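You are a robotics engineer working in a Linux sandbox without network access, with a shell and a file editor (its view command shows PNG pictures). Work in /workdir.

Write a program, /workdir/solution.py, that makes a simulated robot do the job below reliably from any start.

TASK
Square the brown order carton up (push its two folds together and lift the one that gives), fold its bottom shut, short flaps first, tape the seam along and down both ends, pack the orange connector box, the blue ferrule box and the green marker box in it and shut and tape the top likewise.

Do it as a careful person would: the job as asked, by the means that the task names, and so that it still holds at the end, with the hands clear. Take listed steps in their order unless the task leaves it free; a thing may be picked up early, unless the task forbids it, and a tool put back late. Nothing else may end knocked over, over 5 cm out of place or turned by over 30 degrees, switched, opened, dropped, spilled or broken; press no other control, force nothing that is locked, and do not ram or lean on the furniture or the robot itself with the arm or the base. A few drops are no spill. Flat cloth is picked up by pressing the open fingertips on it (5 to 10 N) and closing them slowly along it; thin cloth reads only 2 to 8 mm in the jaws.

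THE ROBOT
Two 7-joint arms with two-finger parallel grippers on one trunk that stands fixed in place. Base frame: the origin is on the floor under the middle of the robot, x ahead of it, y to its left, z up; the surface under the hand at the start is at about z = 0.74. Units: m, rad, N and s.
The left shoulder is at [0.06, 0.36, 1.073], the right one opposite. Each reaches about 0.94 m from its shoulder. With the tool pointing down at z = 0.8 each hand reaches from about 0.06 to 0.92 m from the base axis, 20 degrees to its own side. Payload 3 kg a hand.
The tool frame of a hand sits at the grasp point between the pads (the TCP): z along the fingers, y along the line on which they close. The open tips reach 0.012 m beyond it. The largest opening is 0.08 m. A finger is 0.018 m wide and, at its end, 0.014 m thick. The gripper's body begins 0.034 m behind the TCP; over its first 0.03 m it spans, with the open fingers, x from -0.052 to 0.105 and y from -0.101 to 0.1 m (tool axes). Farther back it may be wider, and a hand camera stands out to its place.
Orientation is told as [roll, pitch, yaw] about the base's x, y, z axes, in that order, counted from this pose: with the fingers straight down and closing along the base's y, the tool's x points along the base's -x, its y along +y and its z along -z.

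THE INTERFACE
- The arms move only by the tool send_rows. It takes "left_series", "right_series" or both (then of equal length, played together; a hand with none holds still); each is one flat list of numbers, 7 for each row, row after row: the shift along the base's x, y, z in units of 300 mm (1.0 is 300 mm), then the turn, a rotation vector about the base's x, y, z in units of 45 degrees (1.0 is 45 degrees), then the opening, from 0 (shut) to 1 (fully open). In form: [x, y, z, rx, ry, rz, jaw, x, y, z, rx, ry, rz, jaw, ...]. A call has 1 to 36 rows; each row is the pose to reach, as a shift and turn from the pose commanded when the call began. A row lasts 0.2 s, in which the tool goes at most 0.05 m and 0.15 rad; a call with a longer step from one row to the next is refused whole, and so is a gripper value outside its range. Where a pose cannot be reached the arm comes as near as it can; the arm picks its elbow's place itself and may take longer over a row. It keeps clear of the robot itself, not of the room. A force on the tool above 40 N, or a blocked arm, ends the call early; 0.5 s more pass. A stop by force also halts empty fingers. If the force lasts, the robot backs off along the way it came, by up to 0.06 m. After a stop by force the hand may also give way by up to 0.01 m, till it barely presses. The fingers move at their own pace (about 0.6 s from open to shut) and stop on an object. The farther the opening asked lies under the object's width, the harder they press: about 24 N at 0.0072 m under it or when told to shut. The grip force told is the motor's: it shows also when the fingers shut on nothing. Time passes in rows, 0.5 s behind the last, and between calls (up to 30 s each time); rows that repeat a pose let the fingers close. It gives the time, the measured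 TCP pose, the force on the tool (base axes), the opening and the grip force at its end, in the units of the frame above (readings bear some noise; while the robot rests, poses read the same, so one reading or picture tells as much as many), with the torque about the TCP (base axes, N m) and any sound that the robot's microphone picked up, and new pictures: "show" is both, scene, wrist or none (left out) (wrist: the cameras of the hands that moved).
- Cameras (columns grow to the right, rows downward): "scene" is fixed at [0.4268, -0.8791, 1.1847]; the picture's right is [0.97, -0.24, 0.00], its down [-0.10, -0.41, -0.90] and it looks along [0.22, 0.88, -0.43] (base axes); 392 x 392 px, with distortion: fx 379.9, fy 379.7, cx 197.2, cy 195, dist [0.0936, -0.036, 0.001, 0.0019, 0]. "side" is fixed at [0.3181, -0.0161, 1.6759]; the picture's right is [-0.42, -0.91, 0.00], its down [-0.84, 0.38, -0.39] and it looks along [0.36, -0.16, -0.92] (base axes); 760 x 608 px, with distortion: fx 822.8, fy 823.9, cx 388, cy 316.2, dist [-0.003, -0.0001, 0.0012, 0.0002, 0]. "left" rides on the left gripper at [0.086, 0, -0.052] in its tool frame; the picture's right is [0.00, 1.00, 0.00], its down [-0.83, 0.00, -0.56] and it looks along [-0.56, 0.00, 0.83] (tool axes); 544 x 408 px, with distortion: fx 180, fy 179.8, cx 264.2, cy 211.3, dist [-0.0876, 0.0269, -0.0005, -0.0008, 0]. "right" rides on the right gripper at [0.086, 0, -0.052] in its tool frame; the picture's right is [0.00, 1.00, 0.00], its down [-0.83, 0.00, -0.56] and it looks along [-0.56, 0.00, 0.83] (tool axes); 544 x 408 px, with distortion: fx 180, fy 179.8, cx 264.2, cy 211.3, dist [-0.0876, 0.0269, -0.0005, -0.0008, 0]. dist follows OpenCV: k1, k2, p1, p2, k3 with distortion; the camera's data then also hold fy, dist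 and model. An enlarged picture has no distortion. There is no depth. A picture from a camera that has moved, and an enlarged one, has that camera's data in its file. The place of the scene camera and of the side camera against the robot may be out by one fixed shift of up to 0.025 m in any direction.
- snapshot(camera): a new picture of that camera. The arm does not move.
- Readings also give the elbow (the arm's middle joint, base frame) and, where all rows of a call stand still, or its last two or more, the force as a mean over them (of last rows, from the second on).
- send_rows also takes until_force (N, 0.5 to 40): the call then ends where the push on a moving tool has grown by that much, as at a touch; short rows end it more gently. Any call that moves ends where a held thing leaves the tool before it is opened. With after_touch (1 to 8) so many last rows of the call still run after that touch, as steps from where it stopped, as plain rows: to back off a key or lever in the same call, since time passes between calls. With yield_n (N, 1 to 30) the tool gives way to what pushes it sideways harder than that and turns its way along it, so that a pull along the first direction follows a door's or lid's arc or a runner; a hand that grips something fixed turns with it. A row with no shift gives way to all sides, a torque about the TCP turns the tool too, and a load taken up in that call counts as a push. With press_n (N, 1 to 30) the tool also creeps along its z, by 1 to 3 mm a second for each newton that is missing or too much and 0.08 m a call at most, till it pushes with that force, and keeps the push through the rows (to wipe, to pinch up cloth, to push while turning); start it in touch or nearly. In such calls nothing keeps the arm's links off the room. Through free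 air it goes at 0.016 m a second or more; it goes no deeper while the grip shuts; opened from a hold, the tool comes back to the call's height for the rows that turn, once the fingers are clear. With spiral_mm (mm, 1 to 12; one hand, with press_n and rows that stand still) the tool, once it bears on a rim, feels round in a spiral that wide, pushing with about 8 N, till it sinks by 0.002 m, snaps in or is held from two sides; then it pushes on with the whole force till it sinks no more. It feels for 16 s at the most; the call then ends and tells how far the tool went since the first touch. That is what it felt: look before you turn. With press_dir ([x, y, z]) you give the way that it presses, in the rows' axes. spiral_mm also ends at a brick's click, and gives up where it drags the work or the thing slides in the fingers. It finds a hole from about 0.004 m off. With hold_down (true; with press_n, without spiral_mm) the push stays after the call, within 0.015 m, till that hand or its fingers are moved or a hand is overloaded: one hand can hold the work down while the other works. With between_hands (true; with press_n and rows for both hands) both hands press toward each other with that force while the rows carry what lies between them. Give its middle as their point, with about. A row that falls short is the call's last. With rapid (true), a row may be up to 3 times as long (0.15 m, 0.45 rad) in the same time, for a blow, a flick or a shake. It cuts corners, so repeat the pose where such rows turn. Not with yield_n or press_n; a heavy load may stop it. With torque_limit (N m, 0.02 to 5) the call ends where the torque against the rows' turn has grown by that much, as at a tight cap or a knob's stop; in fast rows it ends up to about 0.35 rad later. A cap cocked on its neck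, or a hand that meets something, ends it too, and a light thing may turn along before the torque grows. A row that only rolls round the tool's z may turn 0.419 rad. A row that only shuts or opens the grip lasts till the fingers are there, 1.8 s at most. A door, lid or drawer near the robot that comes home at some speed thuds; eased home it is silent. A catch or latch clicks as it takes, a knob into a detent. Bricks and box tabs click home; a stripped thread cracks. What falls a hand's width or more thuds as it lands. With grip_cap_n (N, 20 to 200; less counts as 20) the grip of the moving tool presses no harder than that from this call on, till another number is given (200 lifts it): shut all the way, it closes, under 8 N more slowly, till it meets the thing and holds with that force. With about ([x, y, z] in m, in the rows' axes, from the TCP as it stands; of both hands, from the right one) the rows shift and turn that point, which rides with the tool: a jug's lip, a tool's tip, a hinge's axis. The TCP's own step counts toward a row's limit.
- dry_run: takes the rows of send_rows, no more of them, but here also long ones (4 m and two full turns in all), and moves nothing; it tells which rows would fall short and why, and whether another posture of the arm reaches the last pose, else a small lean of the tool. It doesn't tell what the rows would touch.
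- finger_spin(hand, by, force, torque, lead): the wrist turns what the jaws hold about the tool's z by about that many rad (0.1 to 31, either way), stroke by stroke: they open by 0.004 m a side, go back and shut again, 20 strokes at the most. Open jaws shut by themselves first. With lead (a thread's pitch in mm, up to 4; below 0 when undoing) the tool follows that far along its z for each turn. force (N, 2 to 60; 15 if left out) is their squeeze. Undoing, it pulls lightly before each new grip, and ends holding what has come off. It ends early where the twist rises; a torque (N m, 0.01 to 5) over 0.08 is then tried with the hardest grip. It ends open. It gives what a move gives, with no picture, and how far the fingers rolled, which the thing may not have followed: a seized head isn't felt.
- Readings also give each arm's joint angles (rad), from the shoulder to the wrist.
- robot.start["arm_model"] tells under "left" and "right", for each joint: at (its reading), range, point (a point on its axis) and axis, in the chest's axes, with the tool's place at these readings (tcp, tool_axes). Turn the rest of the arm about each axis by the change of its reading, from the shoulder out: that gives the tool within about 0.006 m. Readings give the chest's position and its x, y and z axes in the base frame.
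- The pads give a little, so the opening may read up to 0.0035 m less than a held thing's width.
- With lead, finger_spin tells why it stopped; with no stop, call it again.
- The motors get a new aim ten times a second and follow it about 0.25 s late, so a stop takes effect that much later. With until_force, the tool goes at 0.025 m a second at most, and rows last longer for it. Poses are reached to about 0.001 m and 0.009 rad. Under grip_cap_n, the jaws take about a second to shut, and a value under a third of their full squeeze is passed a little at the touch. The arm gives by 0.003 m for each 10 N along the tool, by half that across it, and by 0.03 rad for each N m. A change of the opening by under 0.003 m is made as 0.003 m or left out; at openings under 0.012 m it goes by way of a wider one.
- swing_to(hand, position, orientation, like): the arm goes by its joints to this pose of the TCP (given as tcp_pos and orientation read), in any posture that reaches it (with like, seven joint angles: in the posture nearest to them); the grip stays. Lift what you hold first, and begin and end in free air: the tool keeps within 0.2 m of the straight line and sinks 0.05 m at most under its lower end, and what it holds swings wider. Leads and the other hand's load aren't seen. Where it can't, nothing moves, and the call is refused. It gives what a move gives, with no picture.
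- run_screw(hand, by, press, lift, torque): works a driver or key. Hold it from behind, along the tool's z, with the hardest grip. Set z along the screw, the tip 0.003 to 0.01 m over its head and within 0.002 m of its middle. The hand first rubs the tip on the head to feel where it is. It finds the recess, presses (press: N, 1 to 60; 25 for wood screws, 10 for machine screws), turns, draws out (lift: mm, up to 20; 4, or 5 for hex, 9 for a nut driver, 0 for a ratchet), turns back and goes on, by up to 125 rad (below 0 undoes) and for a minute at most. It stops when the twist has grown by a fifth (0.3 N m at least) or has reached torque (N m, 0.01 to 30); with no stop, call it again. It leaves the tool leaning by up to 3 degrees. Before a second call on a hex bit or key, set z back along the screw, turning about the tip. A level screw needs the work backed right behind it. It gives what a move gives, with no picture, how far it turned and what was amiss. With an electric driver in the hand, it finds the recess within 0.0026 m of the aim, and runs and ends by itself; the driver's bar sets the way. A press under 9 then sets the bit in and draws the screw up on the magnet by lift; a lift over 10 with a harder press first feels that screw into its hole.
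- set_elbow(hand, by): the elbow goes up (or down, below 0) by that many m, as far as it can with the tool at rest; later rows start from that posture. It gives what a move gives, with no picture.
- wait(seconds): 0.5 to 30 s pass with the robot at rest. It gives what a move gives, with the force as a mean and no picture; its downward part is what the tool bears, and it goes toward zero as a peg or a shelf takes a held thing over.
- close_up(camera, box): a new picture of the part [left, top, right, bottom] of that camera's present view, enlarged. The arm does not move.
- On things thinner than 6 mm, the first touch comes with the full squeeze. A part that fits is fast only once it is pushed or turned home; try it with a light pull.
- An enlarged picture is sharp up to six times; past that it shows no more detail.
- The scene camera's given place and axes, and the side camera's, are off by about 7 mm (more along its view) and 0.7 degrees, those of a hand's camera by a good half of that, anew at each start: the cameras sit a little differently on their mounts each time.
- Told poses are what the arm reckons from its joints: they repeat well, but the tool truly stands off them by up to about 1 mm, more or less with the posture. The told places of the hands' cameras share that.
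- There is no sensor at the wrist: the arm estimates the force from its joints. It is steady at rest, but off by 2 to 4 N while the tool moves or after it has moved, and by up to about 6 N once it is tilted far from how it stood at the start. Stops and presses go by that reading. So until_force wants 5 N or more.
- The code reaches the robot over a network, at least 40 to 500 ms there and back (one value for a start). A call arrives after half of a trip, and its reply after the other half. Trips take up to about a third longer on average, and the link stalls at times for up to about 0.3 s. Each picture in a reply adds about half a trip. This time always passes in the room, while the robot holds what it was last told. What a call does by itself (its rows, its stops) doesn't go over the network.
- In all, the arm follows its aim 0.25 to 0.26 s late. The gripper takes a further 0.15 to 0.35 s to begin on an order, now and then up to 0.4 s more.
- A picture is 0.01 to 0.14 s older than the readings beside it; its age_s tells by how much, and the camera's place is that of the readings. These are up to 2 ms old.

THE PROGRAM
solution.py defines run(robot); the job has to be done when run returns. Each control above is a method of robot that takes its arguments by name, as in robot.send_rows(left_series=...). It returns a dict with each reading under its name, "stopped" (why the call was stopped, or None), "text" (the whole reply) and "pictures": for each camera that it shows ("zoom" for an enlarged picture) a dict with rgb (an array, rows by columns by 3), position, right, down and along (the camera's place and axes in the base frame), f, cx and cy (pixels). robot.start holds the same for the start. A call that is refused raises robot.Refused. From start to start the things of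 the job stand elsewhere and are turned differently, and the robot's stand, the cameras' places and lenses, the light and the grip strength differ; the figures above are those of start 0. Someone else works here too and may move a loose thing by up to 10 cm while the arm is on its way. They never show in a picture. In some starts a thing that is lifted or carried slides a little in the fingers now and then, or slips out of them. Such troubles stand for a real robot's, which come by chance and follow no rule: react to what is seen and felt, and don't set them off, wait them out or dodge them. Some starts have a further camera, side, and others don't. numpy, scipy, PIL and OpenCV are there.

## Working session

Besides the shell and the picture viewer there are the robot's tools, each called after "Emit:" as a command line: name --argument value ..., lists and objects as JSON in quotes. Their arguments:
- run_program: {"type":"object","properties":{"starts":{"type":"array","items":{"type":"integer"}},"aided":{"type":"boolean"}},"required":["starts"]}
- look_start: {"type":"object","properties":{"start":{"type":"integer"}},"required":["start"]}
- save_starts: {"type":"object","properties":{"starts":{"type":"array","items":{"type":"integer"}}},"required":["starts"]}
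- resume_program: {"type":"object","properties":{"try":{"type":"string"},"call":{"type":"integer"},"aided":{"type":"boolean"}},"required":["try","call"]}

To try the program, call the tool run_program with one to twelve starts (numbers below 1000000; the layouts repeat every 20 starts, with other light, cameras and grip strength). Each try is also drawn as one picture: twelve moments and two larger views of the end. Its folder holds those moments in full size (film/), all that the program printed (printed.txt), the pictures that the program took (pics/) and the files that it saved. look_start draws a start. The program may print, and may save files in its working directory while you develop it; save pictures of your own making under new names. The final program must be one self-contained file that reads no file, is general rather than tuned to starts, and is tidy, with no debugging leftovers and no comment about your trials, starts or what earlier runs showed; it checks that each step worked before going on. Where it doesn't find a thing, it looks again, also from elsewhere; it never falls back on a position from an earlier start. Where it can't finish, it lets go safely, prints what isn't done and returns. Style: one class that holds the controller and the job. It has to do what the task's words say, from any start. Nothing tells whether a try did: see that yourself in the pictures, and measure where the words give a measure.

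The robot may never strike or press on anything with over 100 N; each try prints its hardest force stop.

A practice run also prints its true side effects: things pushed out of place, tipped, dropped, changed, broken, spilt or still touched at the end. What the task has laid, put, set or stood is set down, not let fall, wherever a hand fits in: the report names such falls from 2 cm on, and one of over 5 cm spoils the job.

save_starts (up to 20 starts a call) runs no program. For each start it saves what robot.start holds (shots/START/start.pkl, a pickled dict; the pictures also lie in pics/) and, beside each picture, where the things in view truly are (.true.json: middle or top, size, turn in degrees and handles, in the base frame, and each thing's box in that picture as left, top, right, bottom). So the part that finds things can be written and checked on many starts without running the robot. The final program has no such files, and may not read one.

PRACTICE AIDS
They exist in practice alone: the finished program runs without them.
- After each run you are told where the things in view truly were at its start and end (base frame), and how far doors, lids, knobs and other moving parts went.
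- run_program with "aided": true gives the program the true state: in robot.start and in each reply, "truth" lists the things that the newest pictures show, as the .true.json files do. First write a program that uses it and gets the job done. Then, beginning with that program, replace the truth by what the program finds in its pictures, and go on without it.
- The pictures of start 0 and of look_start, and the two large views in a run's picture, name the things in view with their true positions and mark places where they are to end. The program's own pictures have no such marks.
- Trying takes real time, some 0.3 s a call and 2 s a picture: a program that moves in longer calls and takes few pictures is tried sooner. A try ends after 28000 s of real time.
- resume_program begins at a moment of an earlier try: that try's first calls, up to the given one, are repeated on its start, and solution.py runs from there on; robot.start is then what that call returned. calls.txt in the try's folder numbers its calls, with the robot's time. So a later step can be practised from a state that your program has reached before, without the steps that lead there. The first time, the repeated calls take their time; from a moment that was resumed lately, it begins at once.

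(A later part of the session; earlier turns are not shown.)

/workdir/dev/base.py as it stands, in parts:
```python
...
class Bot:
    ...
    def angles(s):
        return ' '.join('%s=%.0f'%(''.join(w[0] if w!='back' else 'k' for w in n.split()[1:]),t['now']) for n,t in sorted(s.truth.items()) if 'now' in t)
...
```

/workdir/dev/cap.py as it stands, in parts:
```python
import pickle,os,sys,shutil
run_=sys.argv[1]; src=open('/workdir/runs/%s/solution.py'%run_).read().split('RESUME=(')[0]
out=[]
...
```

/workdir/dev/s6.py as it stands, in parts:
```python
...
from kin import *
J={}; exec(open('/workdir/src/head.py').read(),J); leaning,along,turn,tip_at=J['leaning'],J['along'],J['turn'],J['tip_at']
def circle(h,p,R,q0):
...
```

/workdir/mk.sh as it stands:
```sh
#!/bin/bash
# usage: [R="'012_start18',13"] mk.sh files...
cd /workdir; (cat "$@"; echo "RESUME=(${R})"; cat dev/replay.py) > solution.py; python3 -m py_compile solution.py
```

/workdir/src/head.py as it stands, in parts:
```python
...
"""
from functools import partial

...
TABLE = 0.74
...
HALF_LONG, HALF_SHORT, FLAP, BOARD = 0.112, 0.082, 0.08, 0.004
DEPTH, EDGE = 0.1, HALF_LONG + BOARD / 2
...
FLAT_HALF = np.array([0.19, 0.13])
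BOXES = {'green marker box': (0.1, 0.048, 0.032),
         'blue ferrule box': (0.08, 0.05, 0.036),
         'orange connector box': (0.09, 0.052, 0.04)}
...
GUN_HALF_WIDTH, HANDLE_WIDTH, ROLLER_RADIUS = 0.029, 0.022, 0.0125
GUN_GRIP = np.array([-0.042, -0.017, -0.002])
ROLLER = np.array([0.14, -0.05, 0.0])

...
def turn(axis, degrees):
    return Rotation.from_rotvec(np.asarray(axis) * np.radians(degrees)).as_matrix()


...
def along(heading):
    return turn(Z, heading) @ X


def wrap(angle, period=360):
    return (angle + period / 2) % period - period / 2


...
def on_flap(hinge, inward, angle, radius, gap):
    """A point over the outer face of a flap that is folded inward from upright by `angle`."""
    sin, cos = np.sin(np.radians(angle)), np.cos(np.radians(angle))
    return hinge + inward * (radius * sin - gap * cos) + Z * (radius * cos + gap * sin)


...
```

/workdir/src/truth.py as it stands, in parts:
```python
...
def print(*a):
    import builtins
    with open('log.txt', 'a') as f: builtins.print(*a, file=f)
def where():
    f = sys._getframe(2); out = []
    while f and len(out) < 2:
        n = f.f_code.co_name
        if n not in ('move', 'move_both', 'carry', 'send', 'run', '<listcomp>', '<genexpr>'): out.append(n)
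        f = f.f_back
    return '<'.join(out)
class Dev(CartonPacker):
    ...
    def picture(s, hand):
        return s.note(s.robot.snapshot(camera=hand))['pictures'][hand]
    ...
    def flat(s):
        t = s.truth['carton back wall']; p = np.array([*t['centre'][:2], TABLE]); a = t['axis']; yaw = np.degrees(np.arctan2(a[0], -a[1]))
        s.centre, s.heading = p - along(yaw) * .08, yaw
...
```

View /workdir/v.png

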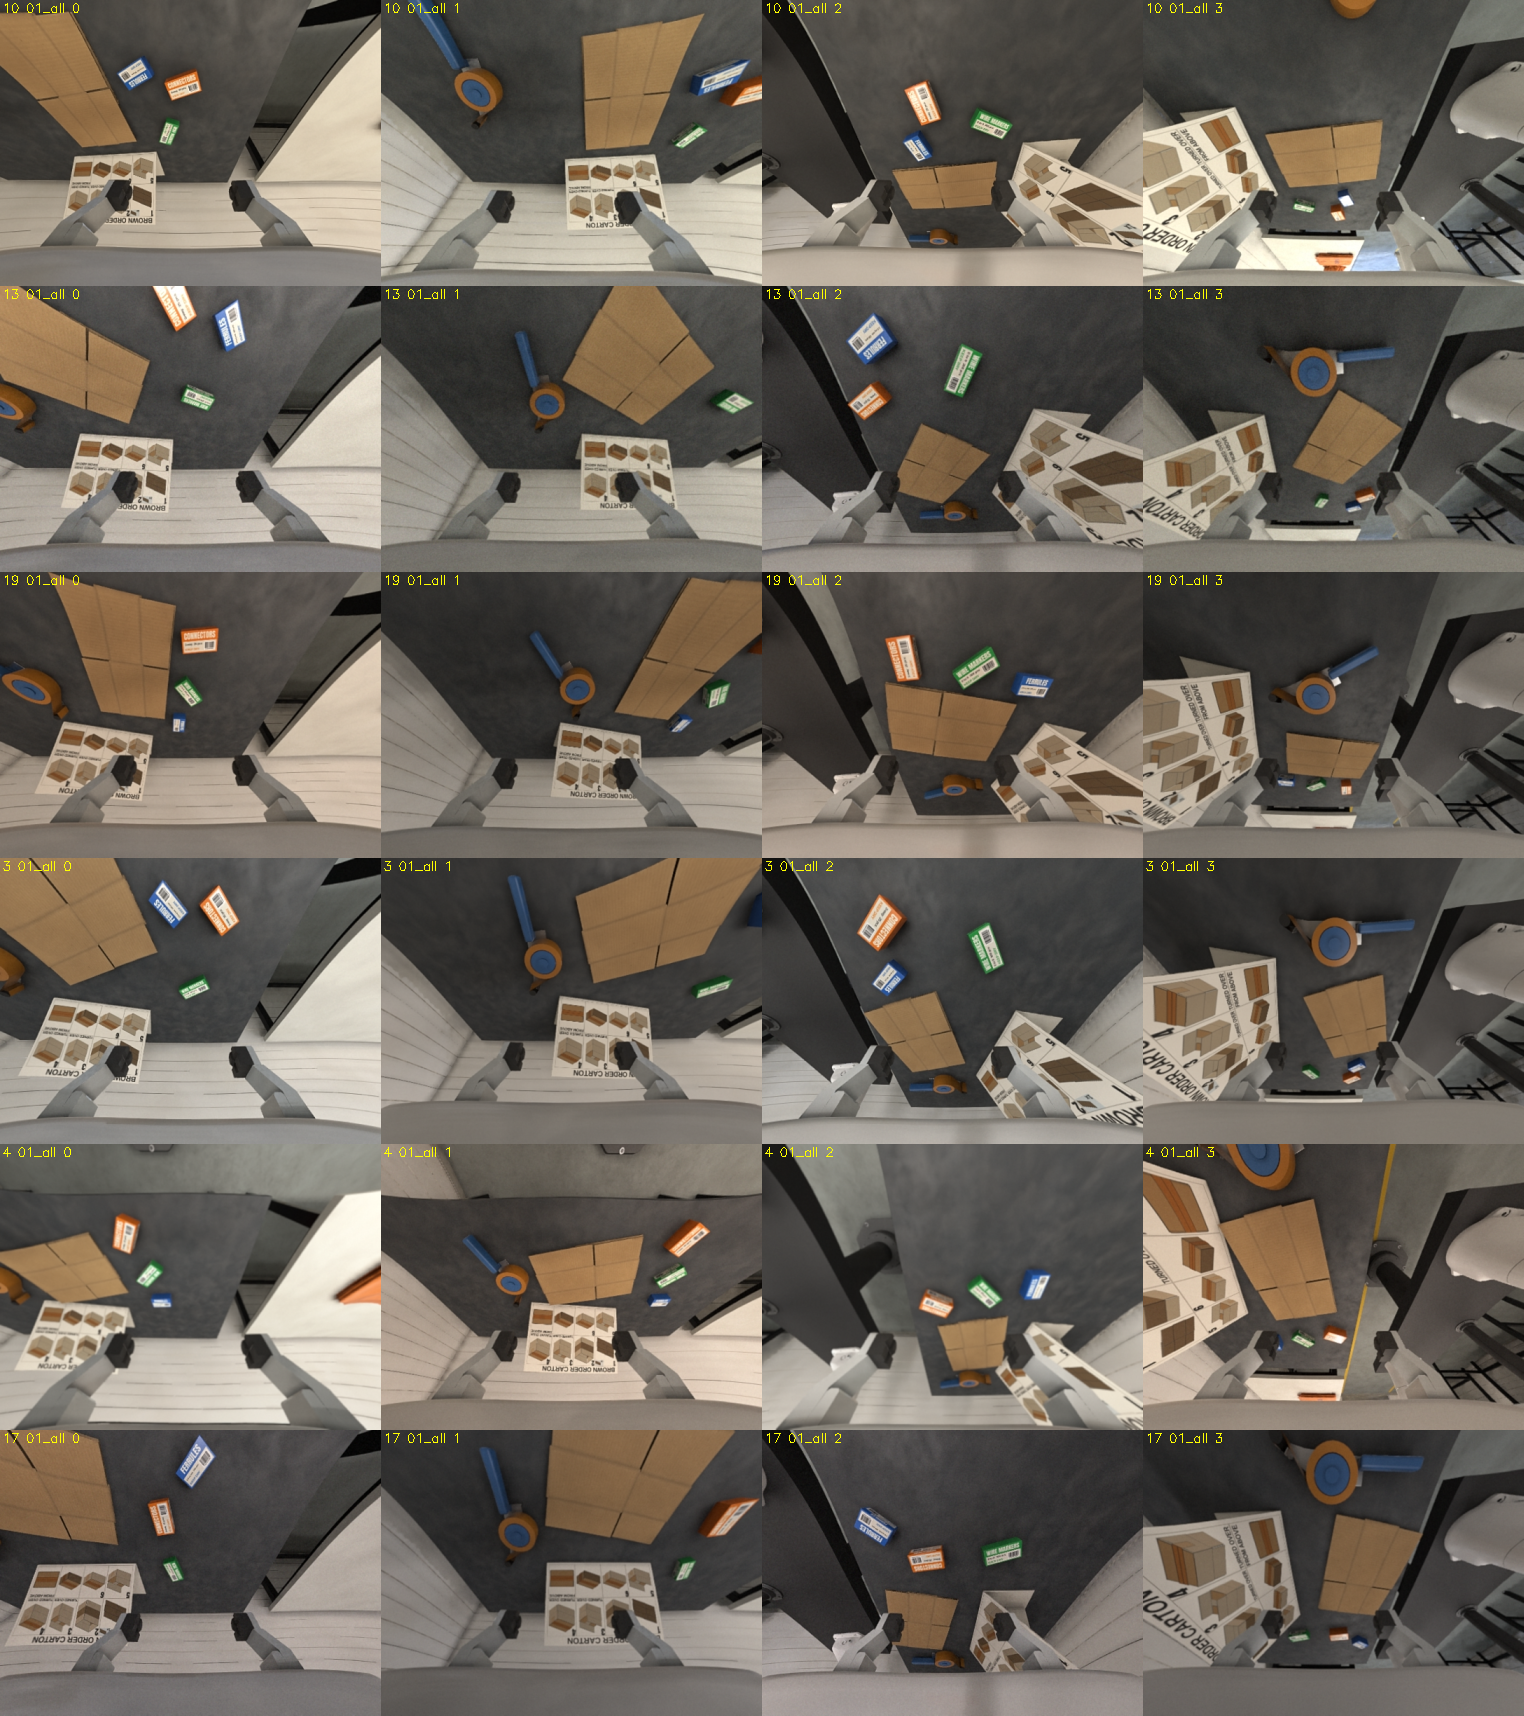

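```bash
cd /workdir && cat > src/see.py <<'E'


# -------------------------------------------------------------------- shape models
# A model is a list of convex parts, each a colour and its corner points, drawn in that order.

def block(low, high):
    return np.array(list(product(*zip(low, high))), float)


def disc(centre, radius, half_height):
    return np.array([centre + along(angle) * radius + Z * height
                     for angle in range(0, 360, 15) for height in (-half_height, half_height)])


def placed(parts, x, y, heading):
    return [(colour, points @ turn(Z, heading).T + (x, y, TABLE)) for colour, points in parts]


def box_model(name, size):
    return [(name, block(np.multiply(size, (-0.5, -0.5, 0)), np.multiply(size, (0.5, 0.5, 1))))]


def flat_model():
    return [('card', block((*-FLAT_HALF, 0.004), (*FLAT_HALF, 0.011)))]


def sleeve_model(angle):
    """The carton lying on a long wall, with its end walls at an angle to the table."""
    wall = turn(Y, -angle) @ X * HALF_SHORT
    floor = block((-EDGE, -FLAT_HALF[1], wall[2] + 0.003), (EDGE, FLAT_HALF[1], wall[2] + 0.003))
    return [('card', np.vstack([floor - wall, floor + wall]))]


def carton_model(height, skew, *flaps):
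    """The standing carton; its upper flaps (far, left, near, right) are folded in by the given angles."""
    long, short = X * EDGE, along(90 + skew) * (HALF_SHORT + BOARD / 2)
    rim = np.array([long - short, long + short, short - long, -long - short]) + Z * height
    parts = [('card', np.vstack([rim, rim * (1, 1, 0)]))]
    for side, angle in enumerate(flaps):
        hinge = rim[[side, (side + 1) % 4]] - Z * BOARD * (1.5, 0.5)[side % 2]
        inward = np.cross(Z, hinge[1] - hinge[0]) / np.linalg.norm(hinge[1] - hinge[0])
        parts.append(('card', np.vstack([hinge, on_flap(hinge, inward, angle, FLAP, 0)])))
    return parts


def gun_model(side=1):
    """The gun on the table; with side -1 it lies on its other face."""
    parts = [('orange', disc(ROLLER, ROLLER_RADIUS, 0.024)),
             ('blue', block((-0.1535, -0.028, -0.014), (-0.028, -0.006, 0.014))),
             ('orange', disc(ROLL, 0.053, 0.024)), ('blue', disc(ROLL + Z * 0.026, 0.036, 0.002))]
    return [(colour, points * (1, side, 1) + Z * GUN_HALF_WIDTH) for colour, points in parts]


# -------------------------------------------------------------------- fitting models to pictures

def make_view(picture):
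    """A hand picture without distortion and without the rows that show the fingers, as one map per colour."""
    def above(values, level, width):
        return np.clip(0.5 + (values - level) / width, 0, 1)

    lens = np.array([[picture['f'], 0, picture['cx']], [0, picture['fy'], picture['cy']], [0, 0, 1]])
    white = np.median(picture['rgb'][-24:, 200:-200], axis=(0, 1))    # the gripper's body
    rgb = cv2.undistort(picture['rgb'], lens, np.array(picture['dist'], float)) * (white[1] / white)
    red, green, blue = np.log(rgb[:int(picture['cy'] + 0.22 * picture['f'])] + 8).astype(np.float32).transpose(2, 0, 1)
    warmth = red - blue
    maps = {'card': above(warmth, 0.38, 0.3), 'orange': above(warmth, 0.9, 0.3), 'blue': above(-warmth, 0.3, 0.3),
            'green': above(green - np.maximum(red, blue), 0.15, 0.15)}
    label = above(blue - np.percentile(blue, 30), 0.55, 0.3) * above(-warmth, -0.5, 0.2)
    for name in BOXES:
        own = maps[name.split()[0]]
        maps[name] = np.maximum(own, label * cv2.dilate(own, np.ones((31, 31))))
    axes = np.array([picture[key] for key in ('right', 'down', 'along')])
    return dict(maps, warmth=warmth, light=green, position=np.array(picture['position']), lens=lens @ axes)


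def project(view, points):
    pixels = (points - view['position']) @ view['lens'].T
    return pixels[..., :2] / np.maximum(pixels[..., 2:], 0.005)


def sample(views, colour, points):
    """The mean of a map at points in space, over the views that show them; nan where none does."""
    values = np.array([cv2.remap(view[colour], project(view, np.atleast_2d(points)).astype(np.float32).reshape(-1, points.shape[-2], 2),
                                 None, cv2.INTER_LINEAR, borderValue=np.nan) for view in views])
    count = np.isfinite(values).sum(0)
    return (np.nansum(values, 0) / np.where(count, count, np.nan)).reshape(points.shape[:-1])


def draw(view, parts):
    """One mask for each colour of a model."""
    masks = {colour: np.zeros(view['card'].shape, np.uint8) for colour, _ in parts}
    for colour, points in parts:
        outline = cv2.convexHull(np.round(project(view, points) * 16).astype(np.int32))
        for other, mask in masks.items():
            cv2.fillConvexPoly(mask, outline, int(other == colour), shift=4)
    return masks


def fit(views, model, start, steps, sizes=(8, 8, 4, 4, 4, 2, 2, 2, 1, 1, 1, 1)):
    """Adjusts a model's numbers till its outlines match the pictures; returns them and how well they do."""
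    def miss(numbers):
        parts = model(*numbers)
        return np.concatenate([(mask - view[colour]).ravel() for view in views for colour, mask in draw(view, parts).items()])

    numbers = np.array(start, float)
    for size in sizes:
        slopes = np.array([miss(numbers + step) - miss(numbers - step) for step in np.diag(steps) * size]) / 2
        change = np.linalg.solve(slopes @ slopes.T + np.eye(len(steps)) * size * 2, slopes @ miss(numbers))
        numbers -= np.clip(change, -1.5, 1.5) * steps * size
    inside, outside = [], []
    for view in views:
        for colour, mask in draw(view, model(*numbers)).items():
            inside += list(view[colour][cv2.erode(mask, np.ones((3, 3))) > cv2.erode(mask, np.ones((9, 9)))])
            outside += list(view[colour][cv2.dilate(mask, np.ones((9, 9))) > cv2.dilate(mask, np.ones((3, 3)))])
    return numbers, np.mean(inside) - np.mean(outside) if inside and outside else 0.0


def search(views, parts, around, reach):
    """The place and heading, within reach of a point, at which a model's plan covers its colours best."""
    cell, top = 0.004, TABLE + max(points[:, 2].max() for _, points in parts)
    half = int(max(np.linalg.norm(points[:, :2], axis=1).max() for _, points in parts) / cell) + 1
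    offsets = np.arange(-int(reach / cell) - half, int(reach / cell) + half + 1) * cell
    grid = np.dstack(np.broadcast_arrays(around[0] + offsets, around[1] + offsets[:, None], top))
    plans = {colour: np.nan_to_num(2 * sample(views, colour, grid) - 1).astype(np.float32) for colour, _ in parts}
    above = dict(card=np.zeros((2 * half + 1,) * 2), position=Z * 100, lens=np.array([[1, 0, 0], [0, 1, 0], [0, 0, 0]]) * 100 / cell - np.outer((half, half, 1), Z))
    found = []
    for heading in range(-180, 180, 10):
        score = sum(cv2.matchTemplate(plans[colour], mask.astype(np.float32), cv2.TM_CCORR)
                    for colour, mask in draw(above, placed(parts, 0, 0, heading)).items())
        row, column = np.unravel_index(score.argmax(), score.shape)
        found.append((score.max(), *grid[row + half, column + half, :2], heading))
    return max(found)[1:]


def locate(views, parts, around, reach):
    """Finds a rigid thing on the table: its x, y and heading, and how well it fits."""
    return fit(views, partial(placed, parts), search(views, parts, around, reach), (0.0015, 0.0015, 1), (4, 4, 2, 2, 2, 1, 1, 1))
E
sed -i 's/^from functools import partial/from functools import partial\nfrom itertools import product/; s/^ROLLER = np.array(\[0.14, -0.05, 0.0\])/ROLL, ROLLER = np.array([0.033, 0.01, 0.0]), np.array([0.14, -0.05, 0.0])/' src/head.py
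cat > dev/tv.py <<'E'
import sys,glob,pickle,time,re
exec(open('/workdir/src/head.py').read()+open('/workdir/src/see.py').read())
np.set_printoptions(precision=1,suppress=True,linewidth=200)
def load(pat):
    for f in sorted(glob.glob('/workdir/runs/'+pat)):
        kind,pics,guess,truth,reading=pickle.load(open(f,'rb')); yield f.split('runs/')[1].replace('_start',':').replace('/views/',' ')[:-4],kind,pics,guess,truth,reading
def overlay(pics,views,parts,tag='',crop=True):
    out=[]
    for p,v in zip(pics,views):
        K=np.array([[p['f'],0,p['cx']],[0,p['fy'],p['cy']],[0,0,1]]); im=cv2.undistort(p['rgb'],K,np.array(p['dist'],float))[:v['card'].shape[0],:,::-1]
        im=cv2.resize(np.ascontiguousarray(im),None,fx=2,fy=2,interpolation=cv2.INTER_CUBIC)
        for c,pts in parts: cv2.polylines(im,[cv2.convexHull(np.round((project(v,pts)*2+.5)*16).astype(np.int32))],True,(0,255,0),1,cv2.LINE_AA,4)
        if crop:
            P=np.clip(np.vstack([project(v,q) for _,q in parts])*2,0,im.shape[1::-1]); l,t=np.maximum(P.min(0)-25,0).astype(int); r,b=(P.max(0)+25).astype(int); im=np.ascontiguousarray(im[t:b,l:r])
        cv2.putText(im,tag,(2,12),0,.45,(0,255,255),1); out.append(im)
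    return out
def sheet(ims,cols,w,h,out='/workdir/v.png'):
    S=np.zeros((-(-len(ims)//cols)*h,cols*w,3),np.uint8)
    for k,i in enumerate(ims):
        if i.ndim==2: i=cv2.cvtColor((np.clip(i,0,1)*255).astype(np.uint8),cv2.COLOR_GRAY2BGR)
        s=min(w/i.shape[1],h/i.shape[0]); i=cv2.resize(i,(int(i.shape[1]*s),int(i.shape[0]*s)),interpolation=cv2.INTER_AREA); S[k//cols*h:k//cols*h+i.shape[0],k%cols*w:k%cols*w+i.shape[1]]=i
    cv2.imwrite(out,S)
def tflat(T):
    t=T['carton back wall']; a=t['axis']; yaw=np.degrees(np.arctan2(a[0],-a[1])); return np.array([*(np.array(t['centre'])-along(yaw)*.08)[:2],yaw])
def tthing(T,n): return np.array([*T[n]['centre'][:2],T[n]['yaw']])
def err(p,t,period=360): return np.array([*(p[:2]-t[:2])*1000,wrap(p[2]-t[2],period)])
E
cat > dev/t1.py <<'E'
exec(open('/workdir/dev/tv.py').read())
ims=[]
for tag,kind,pics,guess,T,r in load('039*/views/01*'):
    t0=time.time(); V=[make_view(p) for p in pics]; o=tag[:7]; parts=[]
    p,q=locate(V,flat_model(),(.5,-.15),.3); o+=' flat %s %.2f'%(err(p,tflat(T),180),q); parts+=placed(flat_model(),*p)
    for n,s in BOXES.items():
        p,q=locate(V,box_model(n,s),(.52,.18),.33); o+=' %s %s %.2f'%(n[0],err(p,tthing(T,n),180),q); parts+=placed(box_model(n,s),*p)
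    p,q=locate(V,gun_model(),(.52,-.5),.3); o+=' gun %s %.2f'%(err(p,tthing(T,'blue tape gun')),q); parts+=placed(gun_model(),*p)
    print(' '.join(o.split()),'%.1fs'%(time.time()-t0))
    if len(ims)<4: ims+=overlay(pics,V,parts,tag,False)
ims+=[V[0][k] for k in('card','orange connector box','blue ferrule box','green marker box')]
sheet(ims,2,760,350)
E
python dev/t1.py
```

```text
039:10 flat [-2.4 2.4 0. ] 0.75 g [-3.6 7.2 0.1] 0.65 b [-2.5 7.5 3.1] 0.53 o [-6.8 -1.3 0.6] 0.44 gun [ 1.9 -2.3 -1.1] 0.79 0.5s
039:12 flat [-1.7 0.1 0.6] 0.72 g [2.2 2.9 0.3] 0.82 b [-1.3 0.1 5.7] 0.74 o [-1.5 3.8 2.1] 0.60 gun [ 5.9 -2.2 -1.2] 0.69 0.5s
039:13 flat [-0.2 2.1 0.4] 0.76 g [1.4 1.3 0. ] 0.95 b [-2.4 1.2 -0.2] 0.95 o [-2.1 -1.8 -1.1] 0.72 gun [ 2.8 -0.4 -0.8] 0.73 0.4s
039:17 flat [-0.7 0.7 1.1] 0.61 g [-3. -0.4 1.1] 0.91 b [ 4.2 -1.1 -0.7] 0.93 o [ 1.1 -3.1 0.3] 0.58 gun [ 3.5 2.8 -0.2] 0.76 0.4s
039:19 flat [-1.3 0.6 -0.2] 0.68 g [-2.2 4.1 1. ] 0.87 b [-2.3 5.3 -2.1] 0.82 o [-4.6 0.5 3.1] 0.42 gun [ 1.2 -0.1 -0.1] 0.67 0.4s
039:3 0 flat [ 2.6 -4. 1.3] 0.63 g [-0.4 -4.3 0.4] 0.95 b [ 1. -6.5 0.8] 0.89 o [ 1.5 -5.7 0.7] 0.65 gun [ 5. 1.8 -0.5] 0.66 0.4s
039:38 flat [-4. -3.6 0.2] 0.70 g [0.2 1.1 0.4] 0.86 b [-6.3 -0.3 0.7] 0.88 o [-3.9 1.9 -4.2] 0.74 gun [ 2.4 -6.1 -0.3] 0.78 0.4s
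039:4 0 flat [-2.3 -1.6 1. ] 0.59 g [1.1 1.7 2.3] 0.77 b [0.2 2.4 5.6] 0.74 o [-4.5 -1.7 -2.8] 0.52 gun [ 0.8 1.9 -7.6] 0.62 0.4s
```

View /workdir/v.png

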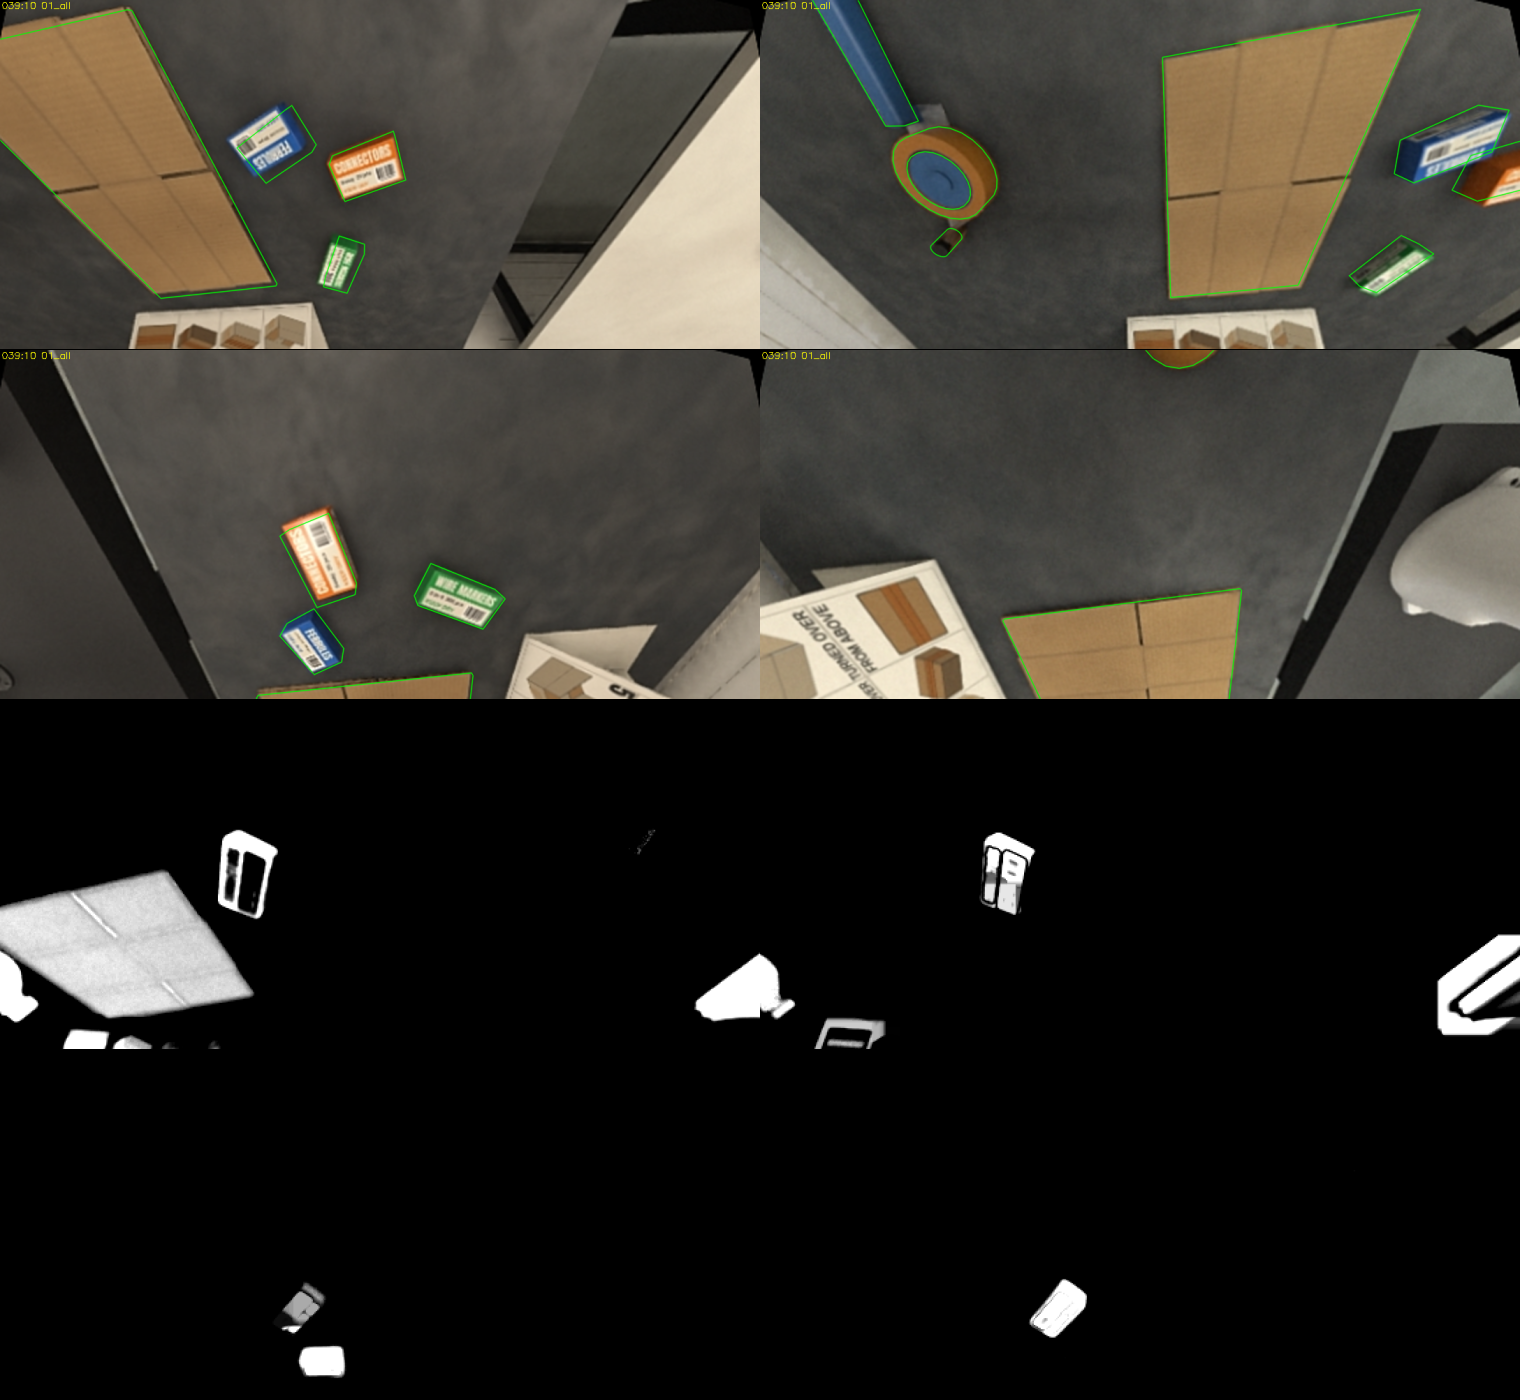

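```bash
cd /workdir && ls && wc -l src/*.py && cat mkt.sh && cat src/head.py && cat src/see.py
```

```text
__pycache__
dev
lg
lgs
m.py
m_scene.png
m_side.png
mk.sh
mkt.sh
mont.py
pics
rect.py
runs
shots
solution.py
src
start0
summ.py
v.png
v2.png
vw
  109 src/ctrl.py
   91 src/head.py
  418 src/job.py
   33 src/look0.py
  137 src/see.py
   80 src/truth.py
  868 total
#!/bin/bash
cd /workdir; ./mk.sh src/head.py src/ctrl.py src/look0.py src/job.py src/truth.py "$@"
"""Squares a folding carton up, tapes its bottom, packs three boxes into it and tapes its top.

Everything is found in the pictures of the two hand cameras, by fitting shape models to them.
Lengths are in metres and angles in degrees, in the robot's base frame.
"""
from functools import partial
from itertools import product

import cv2
import numpy as np
from scipy.spatial.transform import Rotation

HANDS = ('left', 'right')
X, Y, Z = np.eye(3)
TABLE = 0.74
FAST, BRISK, EASY, SLOW, CREEP = 0.048, 0.03, 0.016, 0.009, 0.005    # way of the tool in one row
ROW_TURN = 0.145                                                     # turn in one row (rad)
OPENING = 0.08

# The carton, from its middle to the middle of its walls' board.
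HALF_LONG, HALF_SHORT, FLAP, BOARD = 0.112, 0.082, 0.08, 0.004
DEPTH, EDGE = 0.1, HALF_LONG + BOARD / 2
LEG = 0.046    # how far the tape goes down an end wall
FLAT_HALF = np.array([0.19, 0.13])
BOXES = {'green marker box': (0.1, 0.048, 0.032),
         'blue ferrule box': (0.08, 0.05, 0.036),
         'orange connector box': (0.09, 0.052, 0.04)}

# The tape gun in its own frame: x from the handle to the nose, z along the roller.
GUN_HALF_WIDTH, HANDLE_WIDTH, ROLLER_RADIUS = 0.029, 0.022, 0.0125
GUN_GRIP = np.array([-0.042, -0.017, -0.002])
ROLL, ROLLER = np.array([0.033, 0.01, 0.0]), np.array([0.14, -0.05, 0.0])

# Places that both arms reach well.
FLAT_PLACE = np.array([0.47, 0.02, TABLE])
WORK_PLACE, WORK_HEADING = np.array([0.5, 0.12, TABLE]), 12
PACK_PLACE = np.array([0.465, 0.11, TABLE])
REST = np.array([0.45, -0.28, 1.08])    # where the right hand waits
ELBOW_OUT = (-0.2, 0.8, 0.6, 1.5, 0.0, 1.6, -2.5)    # joint angles, the same for either arm
LEVEL_HAND = (0.3, 0.4, -0.2, 2.4, 1.8, 1.4, -0.5)
PARKING = [np.array([x, 0.325, TABLE]) for x in (0.8, 0.72, 0.64)]


def turn(axis, degrees):
    return Rotation.from_rotvec(np.asarray(axis) * np.radians(degrees)).as_matrix()


def rotvec(rotation):
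    return Rotation.from_matrix(rotation).as_rotvec()


def along(heading):
    return turn(Z, heading) @ X


def wrap(angle, period=360):
    return (angle + period / 2) % period - period / 2


def frame(z, x):
    return np.column_stack([x, np.cross(z, x), z])


def upright(yaw=0):
    """The tool with its fingers down; at yaw 0 they close along y and the camera is behind."""
    return frame(-Z, -along(yaw))


def leaning(toward, lean, camera=-1, down=-Z):
    """The tool with its fingers tipped from `down` to `toward`; camera=1 puts the camera ahead."""
    sin, cos = np.sin(np.radians(lean)), np.cos(np.radians(lean))
    return frame(toward * sin + down * cos, camera * (toward * cos - down * sin))


def to(position=None, rotation=None, jaw=None, pace=FAST):
    """A waypoint; what is left out stays as it was."""
    return position, rotation, jaw, pace


def tip_at(point, rotation, camera=-1, pace=FAST):
    """A waypoint that puts the leading edge of the open fingertips on a point."""
    return to(point - rotation @ (0.009 * camera, 0, 0.012), rotation, 1, pace)


def on_flap(hinge, inward, angle, radius, gap):
    """A point over the outer face of a flap that is folded inward from upright by `angle`."""
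    sin, cos = np.sin(np.radians(angle)), np.cos(np.radians(angle))
    return hinge + inward * (radius * sin - gap * cos) + Z * (radius * cos + gap * sin)


GUN_HOLD = upright(0)    # the tool's axes in the gun's frame


# -------------------------------------------------------------------- shape models
# A model is a list of convex parts, each a colour and its corner points, drawn in that order.

def block(low, high):
    return np.array(list(product(*zip(low, high))), float)


def disc(centre, radius, half_height):
    return np.array([centre + along(angle) * radius + Z * height
                     for angle in range(0, 360, 15) for height in (-half_height, half_height)])


def placed(parts, x, y, heading):
    return [(colour, points @ turn(Z, heading).T + (x, y, TABLE)) for colour, points in parts]


def box_model(name, size):
    return [(name, block(np.multiply(size, (-0.5, -0.5, 0)), np.multiply(size, (0.5, 0.5, 1))))]


def flat_model():
    return [('card', block((*-FLAT_HALF, 0.004), (*FLAT_HALF, 0.011)))]


def sleeve_model(angle):
    """The carton lying on a long wall, with its end walls at an angle to the table."""
    wall = turn(Y, -angle) @ X * HALF_SHORT
    floor = block((-EDGE, -FLAT_HALF[1], wall[2] + 0.003), (EDGE, FLAT_HALF[1], wall[2] + 0.003))
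    return [('card', np.vstack([floor - wall, floor + wall]))]


def carton_model(height, skew, *flaps):
    """The standing carton; its upper flaps (far, left, near, right) are folded in by the given angles."""
    long, short = X * EDGE, along(90 + skew) * (HALF_SHORT + BOARD / 2)
    rim = np.array([long - short, long + short, short - long, -long - short]) + Z * height
    parts = [('card', np.vstack([rim, rim * (1, 1, 0)]))]
    for side, angle in enumerate(flaps):
        hinge = rim[[side, (side + 1) % 4]] - Z * BOARD * (1.5, 0.5)[side % 2]
        inward = np.cross(Z, hinge[1] - hinge[0]) / np.linalg.norm(hinge[1] - hinge[0])
        parts.append(('card', np.vstack([hinge, on_flap(hinge, inward, angle, FLAP, 0)])))
    return parts


def gun_model(side=1):
    """The gun on the table; with side -1 it lies on its other face."""
    parts = [('orange', disc(ROLLER, ROLLER_RADIUS, 0.024)),
             ('blue', block((-0.1535, -0.028, -0.014), (-0.028, -0.006, 0.014))),
             ('orange', disc(ROLL, 0.053, 0.024)), ('blue', disc(ROLL + Z * 0.026, 0.036, 0.002))]
    return [(colour, points * (1, side, 1) + Z * GUN_HALF_WIDTH) for colour, points in parts]


# -------------------------------------------------------------------- fitting models to pictures

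def make_view(picture):
    """A hand picture without distortion and without the rows that show the fingers, as one map per colour."""
    def above(values, level, width):
        return np.clip(0.5 + (values - level) / width, 0, 1)

    lens = np.array([[picture['f'], 0, picture['cx']], [0, picture['fy'], picture['cy']], [0, 0, 1]])
    white = np.median(picture['rgb'][-24:, 200:-200], axis=(0, 1))    # the gripper's body
    rgb = cv2.undistort(picture['rgb'], lens, np.array(picture['dist'], float)) * (white[1] / white)
    red, green, blue = np.log(rgb[:int(picture['cy'] + 0.22 * picture['f'])] + 8).astype(np.float32).transpose(2, 0, 1)
    warmth = red - blue
    maps = {'card': above(warmth, 0.38, 0.3), 'orange': above(warmth, 0.9, 0.3), 'blue': above(-warmth, 0.3, 0.3),
            'green': above(green - np.maximum(red, blue), 0.15, 0.15)}
    label = above(blue - np.percentile(blue, 30), 0.55, 0.3) * above(-warmth, -0.5, 0.2)
    for name in BOXES:
        own = maps[name.split()[0]]
        maps[name] = np.maximum(own, label * cv2.dilate(own, np.ones((31, 31))))
    axes = np.array([picture[key] for key in ('right', 'down', 'along')])
    return dict(maps, warmth=warmth, light=green, position=np.array(picture['position']), lens=lens @ axes)


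def project(view, points):
    pixels = (points - view['position']) @ view['lens'].T
    return pixels[..., :2] / np.maximum(pixels[..., 2:], 0.005)


def sample(views, colour, points):
    """The mean of a map at points in space, over the views that show them; nan where none does."""
    values = np.array([cv2.remap(view[colour], project(view, np.atleast_2d(points)).astype(np.float32).reshape(-1, points.shape[-2], 2),
                                 None, cv2.INTER_LINEAR, borderValue=np.nan) for view in views])
    count = np.isfinite(values).sum(0)
    return (np.nansum(values, 0) / np.where(count, count, np.nan)).reshape(points.shape[:-1])


def draw(view, parts):
    """One mask for each colour of a model."""
    masks = {colour: np.zeros(view['card'].shape, np.uint8) for colour, _ in parts}
    for colour, points in parts:
        outline = cv2.convexHull(np.round(project(view, points) * 16).astype(np.int32))
        for other, mask in masks.items():
            cv2.fillConvexPoly(mask, outline, int(other == colour), shift=4)
    return masks


def fit(views, model, start, steps, sizes=(8, 8, 4, 4, 4, 2, 2, 2, 1, 1, 1, 1)):
    """Adjusts a model's numbers till its outlines match the pictures; returns them and how well they do."""
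    def miss(numbers):
        parts = model(*numbers)
        return np.concatenate([(mask - view[colour]).ravel() for view in views for colour, mask in draw(view, parts).items()])

    numbers = np.array(start, float)
    for size in sizes:
        slopes = np.array([miss(numbers + step) - miss(numbers - step) for step in np.diag(steps) * size]) / 2
        change = np.linalg.solve(slopes @ slopes.T + np.eye(len(steps)) * size * 2, slopes @ miss(numbers))
        numbers -= np.clip(change, -1.5, 1.5) * steps * size
    inside, outside = [], []
    for view in views:
        for colour, mask in draw(view, model(*numbers)).items():
            inside += list(view[colour][cv2.erode(mask, np.ones((3, 3))) > cv2.erode(mask, np.ones((9, 9)))])
            outside += list(view[colour][cv2.dilate(mask, np.ones((9, 9))) > cv2.dilate(mask, np.ones((3, 3)))])
    return numbers, np.mean(inside) - np.mean(outside) if inside and outside else 0.0


def search(views, parts, around, reach):
    """The place and heading, within reach of a point, at which a model's plan covers its colours best."""
    cell, top = 0.004, TABLE + max(points[:, 2].max() for _, points in parts)
    half = int(max(np.linalg.norm(points[:, :2], axis=1).max() for _, points in parts) / cell) + 1
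    offsets = np.arange(-int(reach / cell) - half, int(reach / cell) + half + 1) * cell
    grid = np.dstack(np.broadcast_arrays(around[0] + offsets, around[1] + offsets[:, None], top))
    plans = {colour: np.nan_to_num(2 * sample(views, colour, grid) - 1).astype(np.float32) for colour, _ in parts}
    above = dict(card=np.zeros((2 * half + 1,) * 2), position=Z * 100, lens=np.array([[1, 0, 0], [0, 1, 0], [0, 0, 0]]) * 100 / cell - np.outer((half, half, 1), Z))
    found = []
    for heading in range(-180, 180, 10):
        score = sum(cv2.matchTemplate(plans[colour], mask.astype(np.float32), cv2.TM_CCORR)
                    for colour, mask in draw(above, placed(parts, 0, 0, heading)).items())
        row, column = np.unravel_index(score.argmax(), score.shape)
        found.append((score.max(), *grid[row + half, column + half, :2], heading))
    return max(found)[1:]


def locate(views, parts, around, reach):
    """Finds a rigid thing on the table: its x, y and heading, and how well it fits."""
    return fit(views, partial(placed, parts), search(views, parts, around, reach), (0.0015, 0.0015, 1), (4, 4, 2, 2, 2, 1, 1, 1))
```

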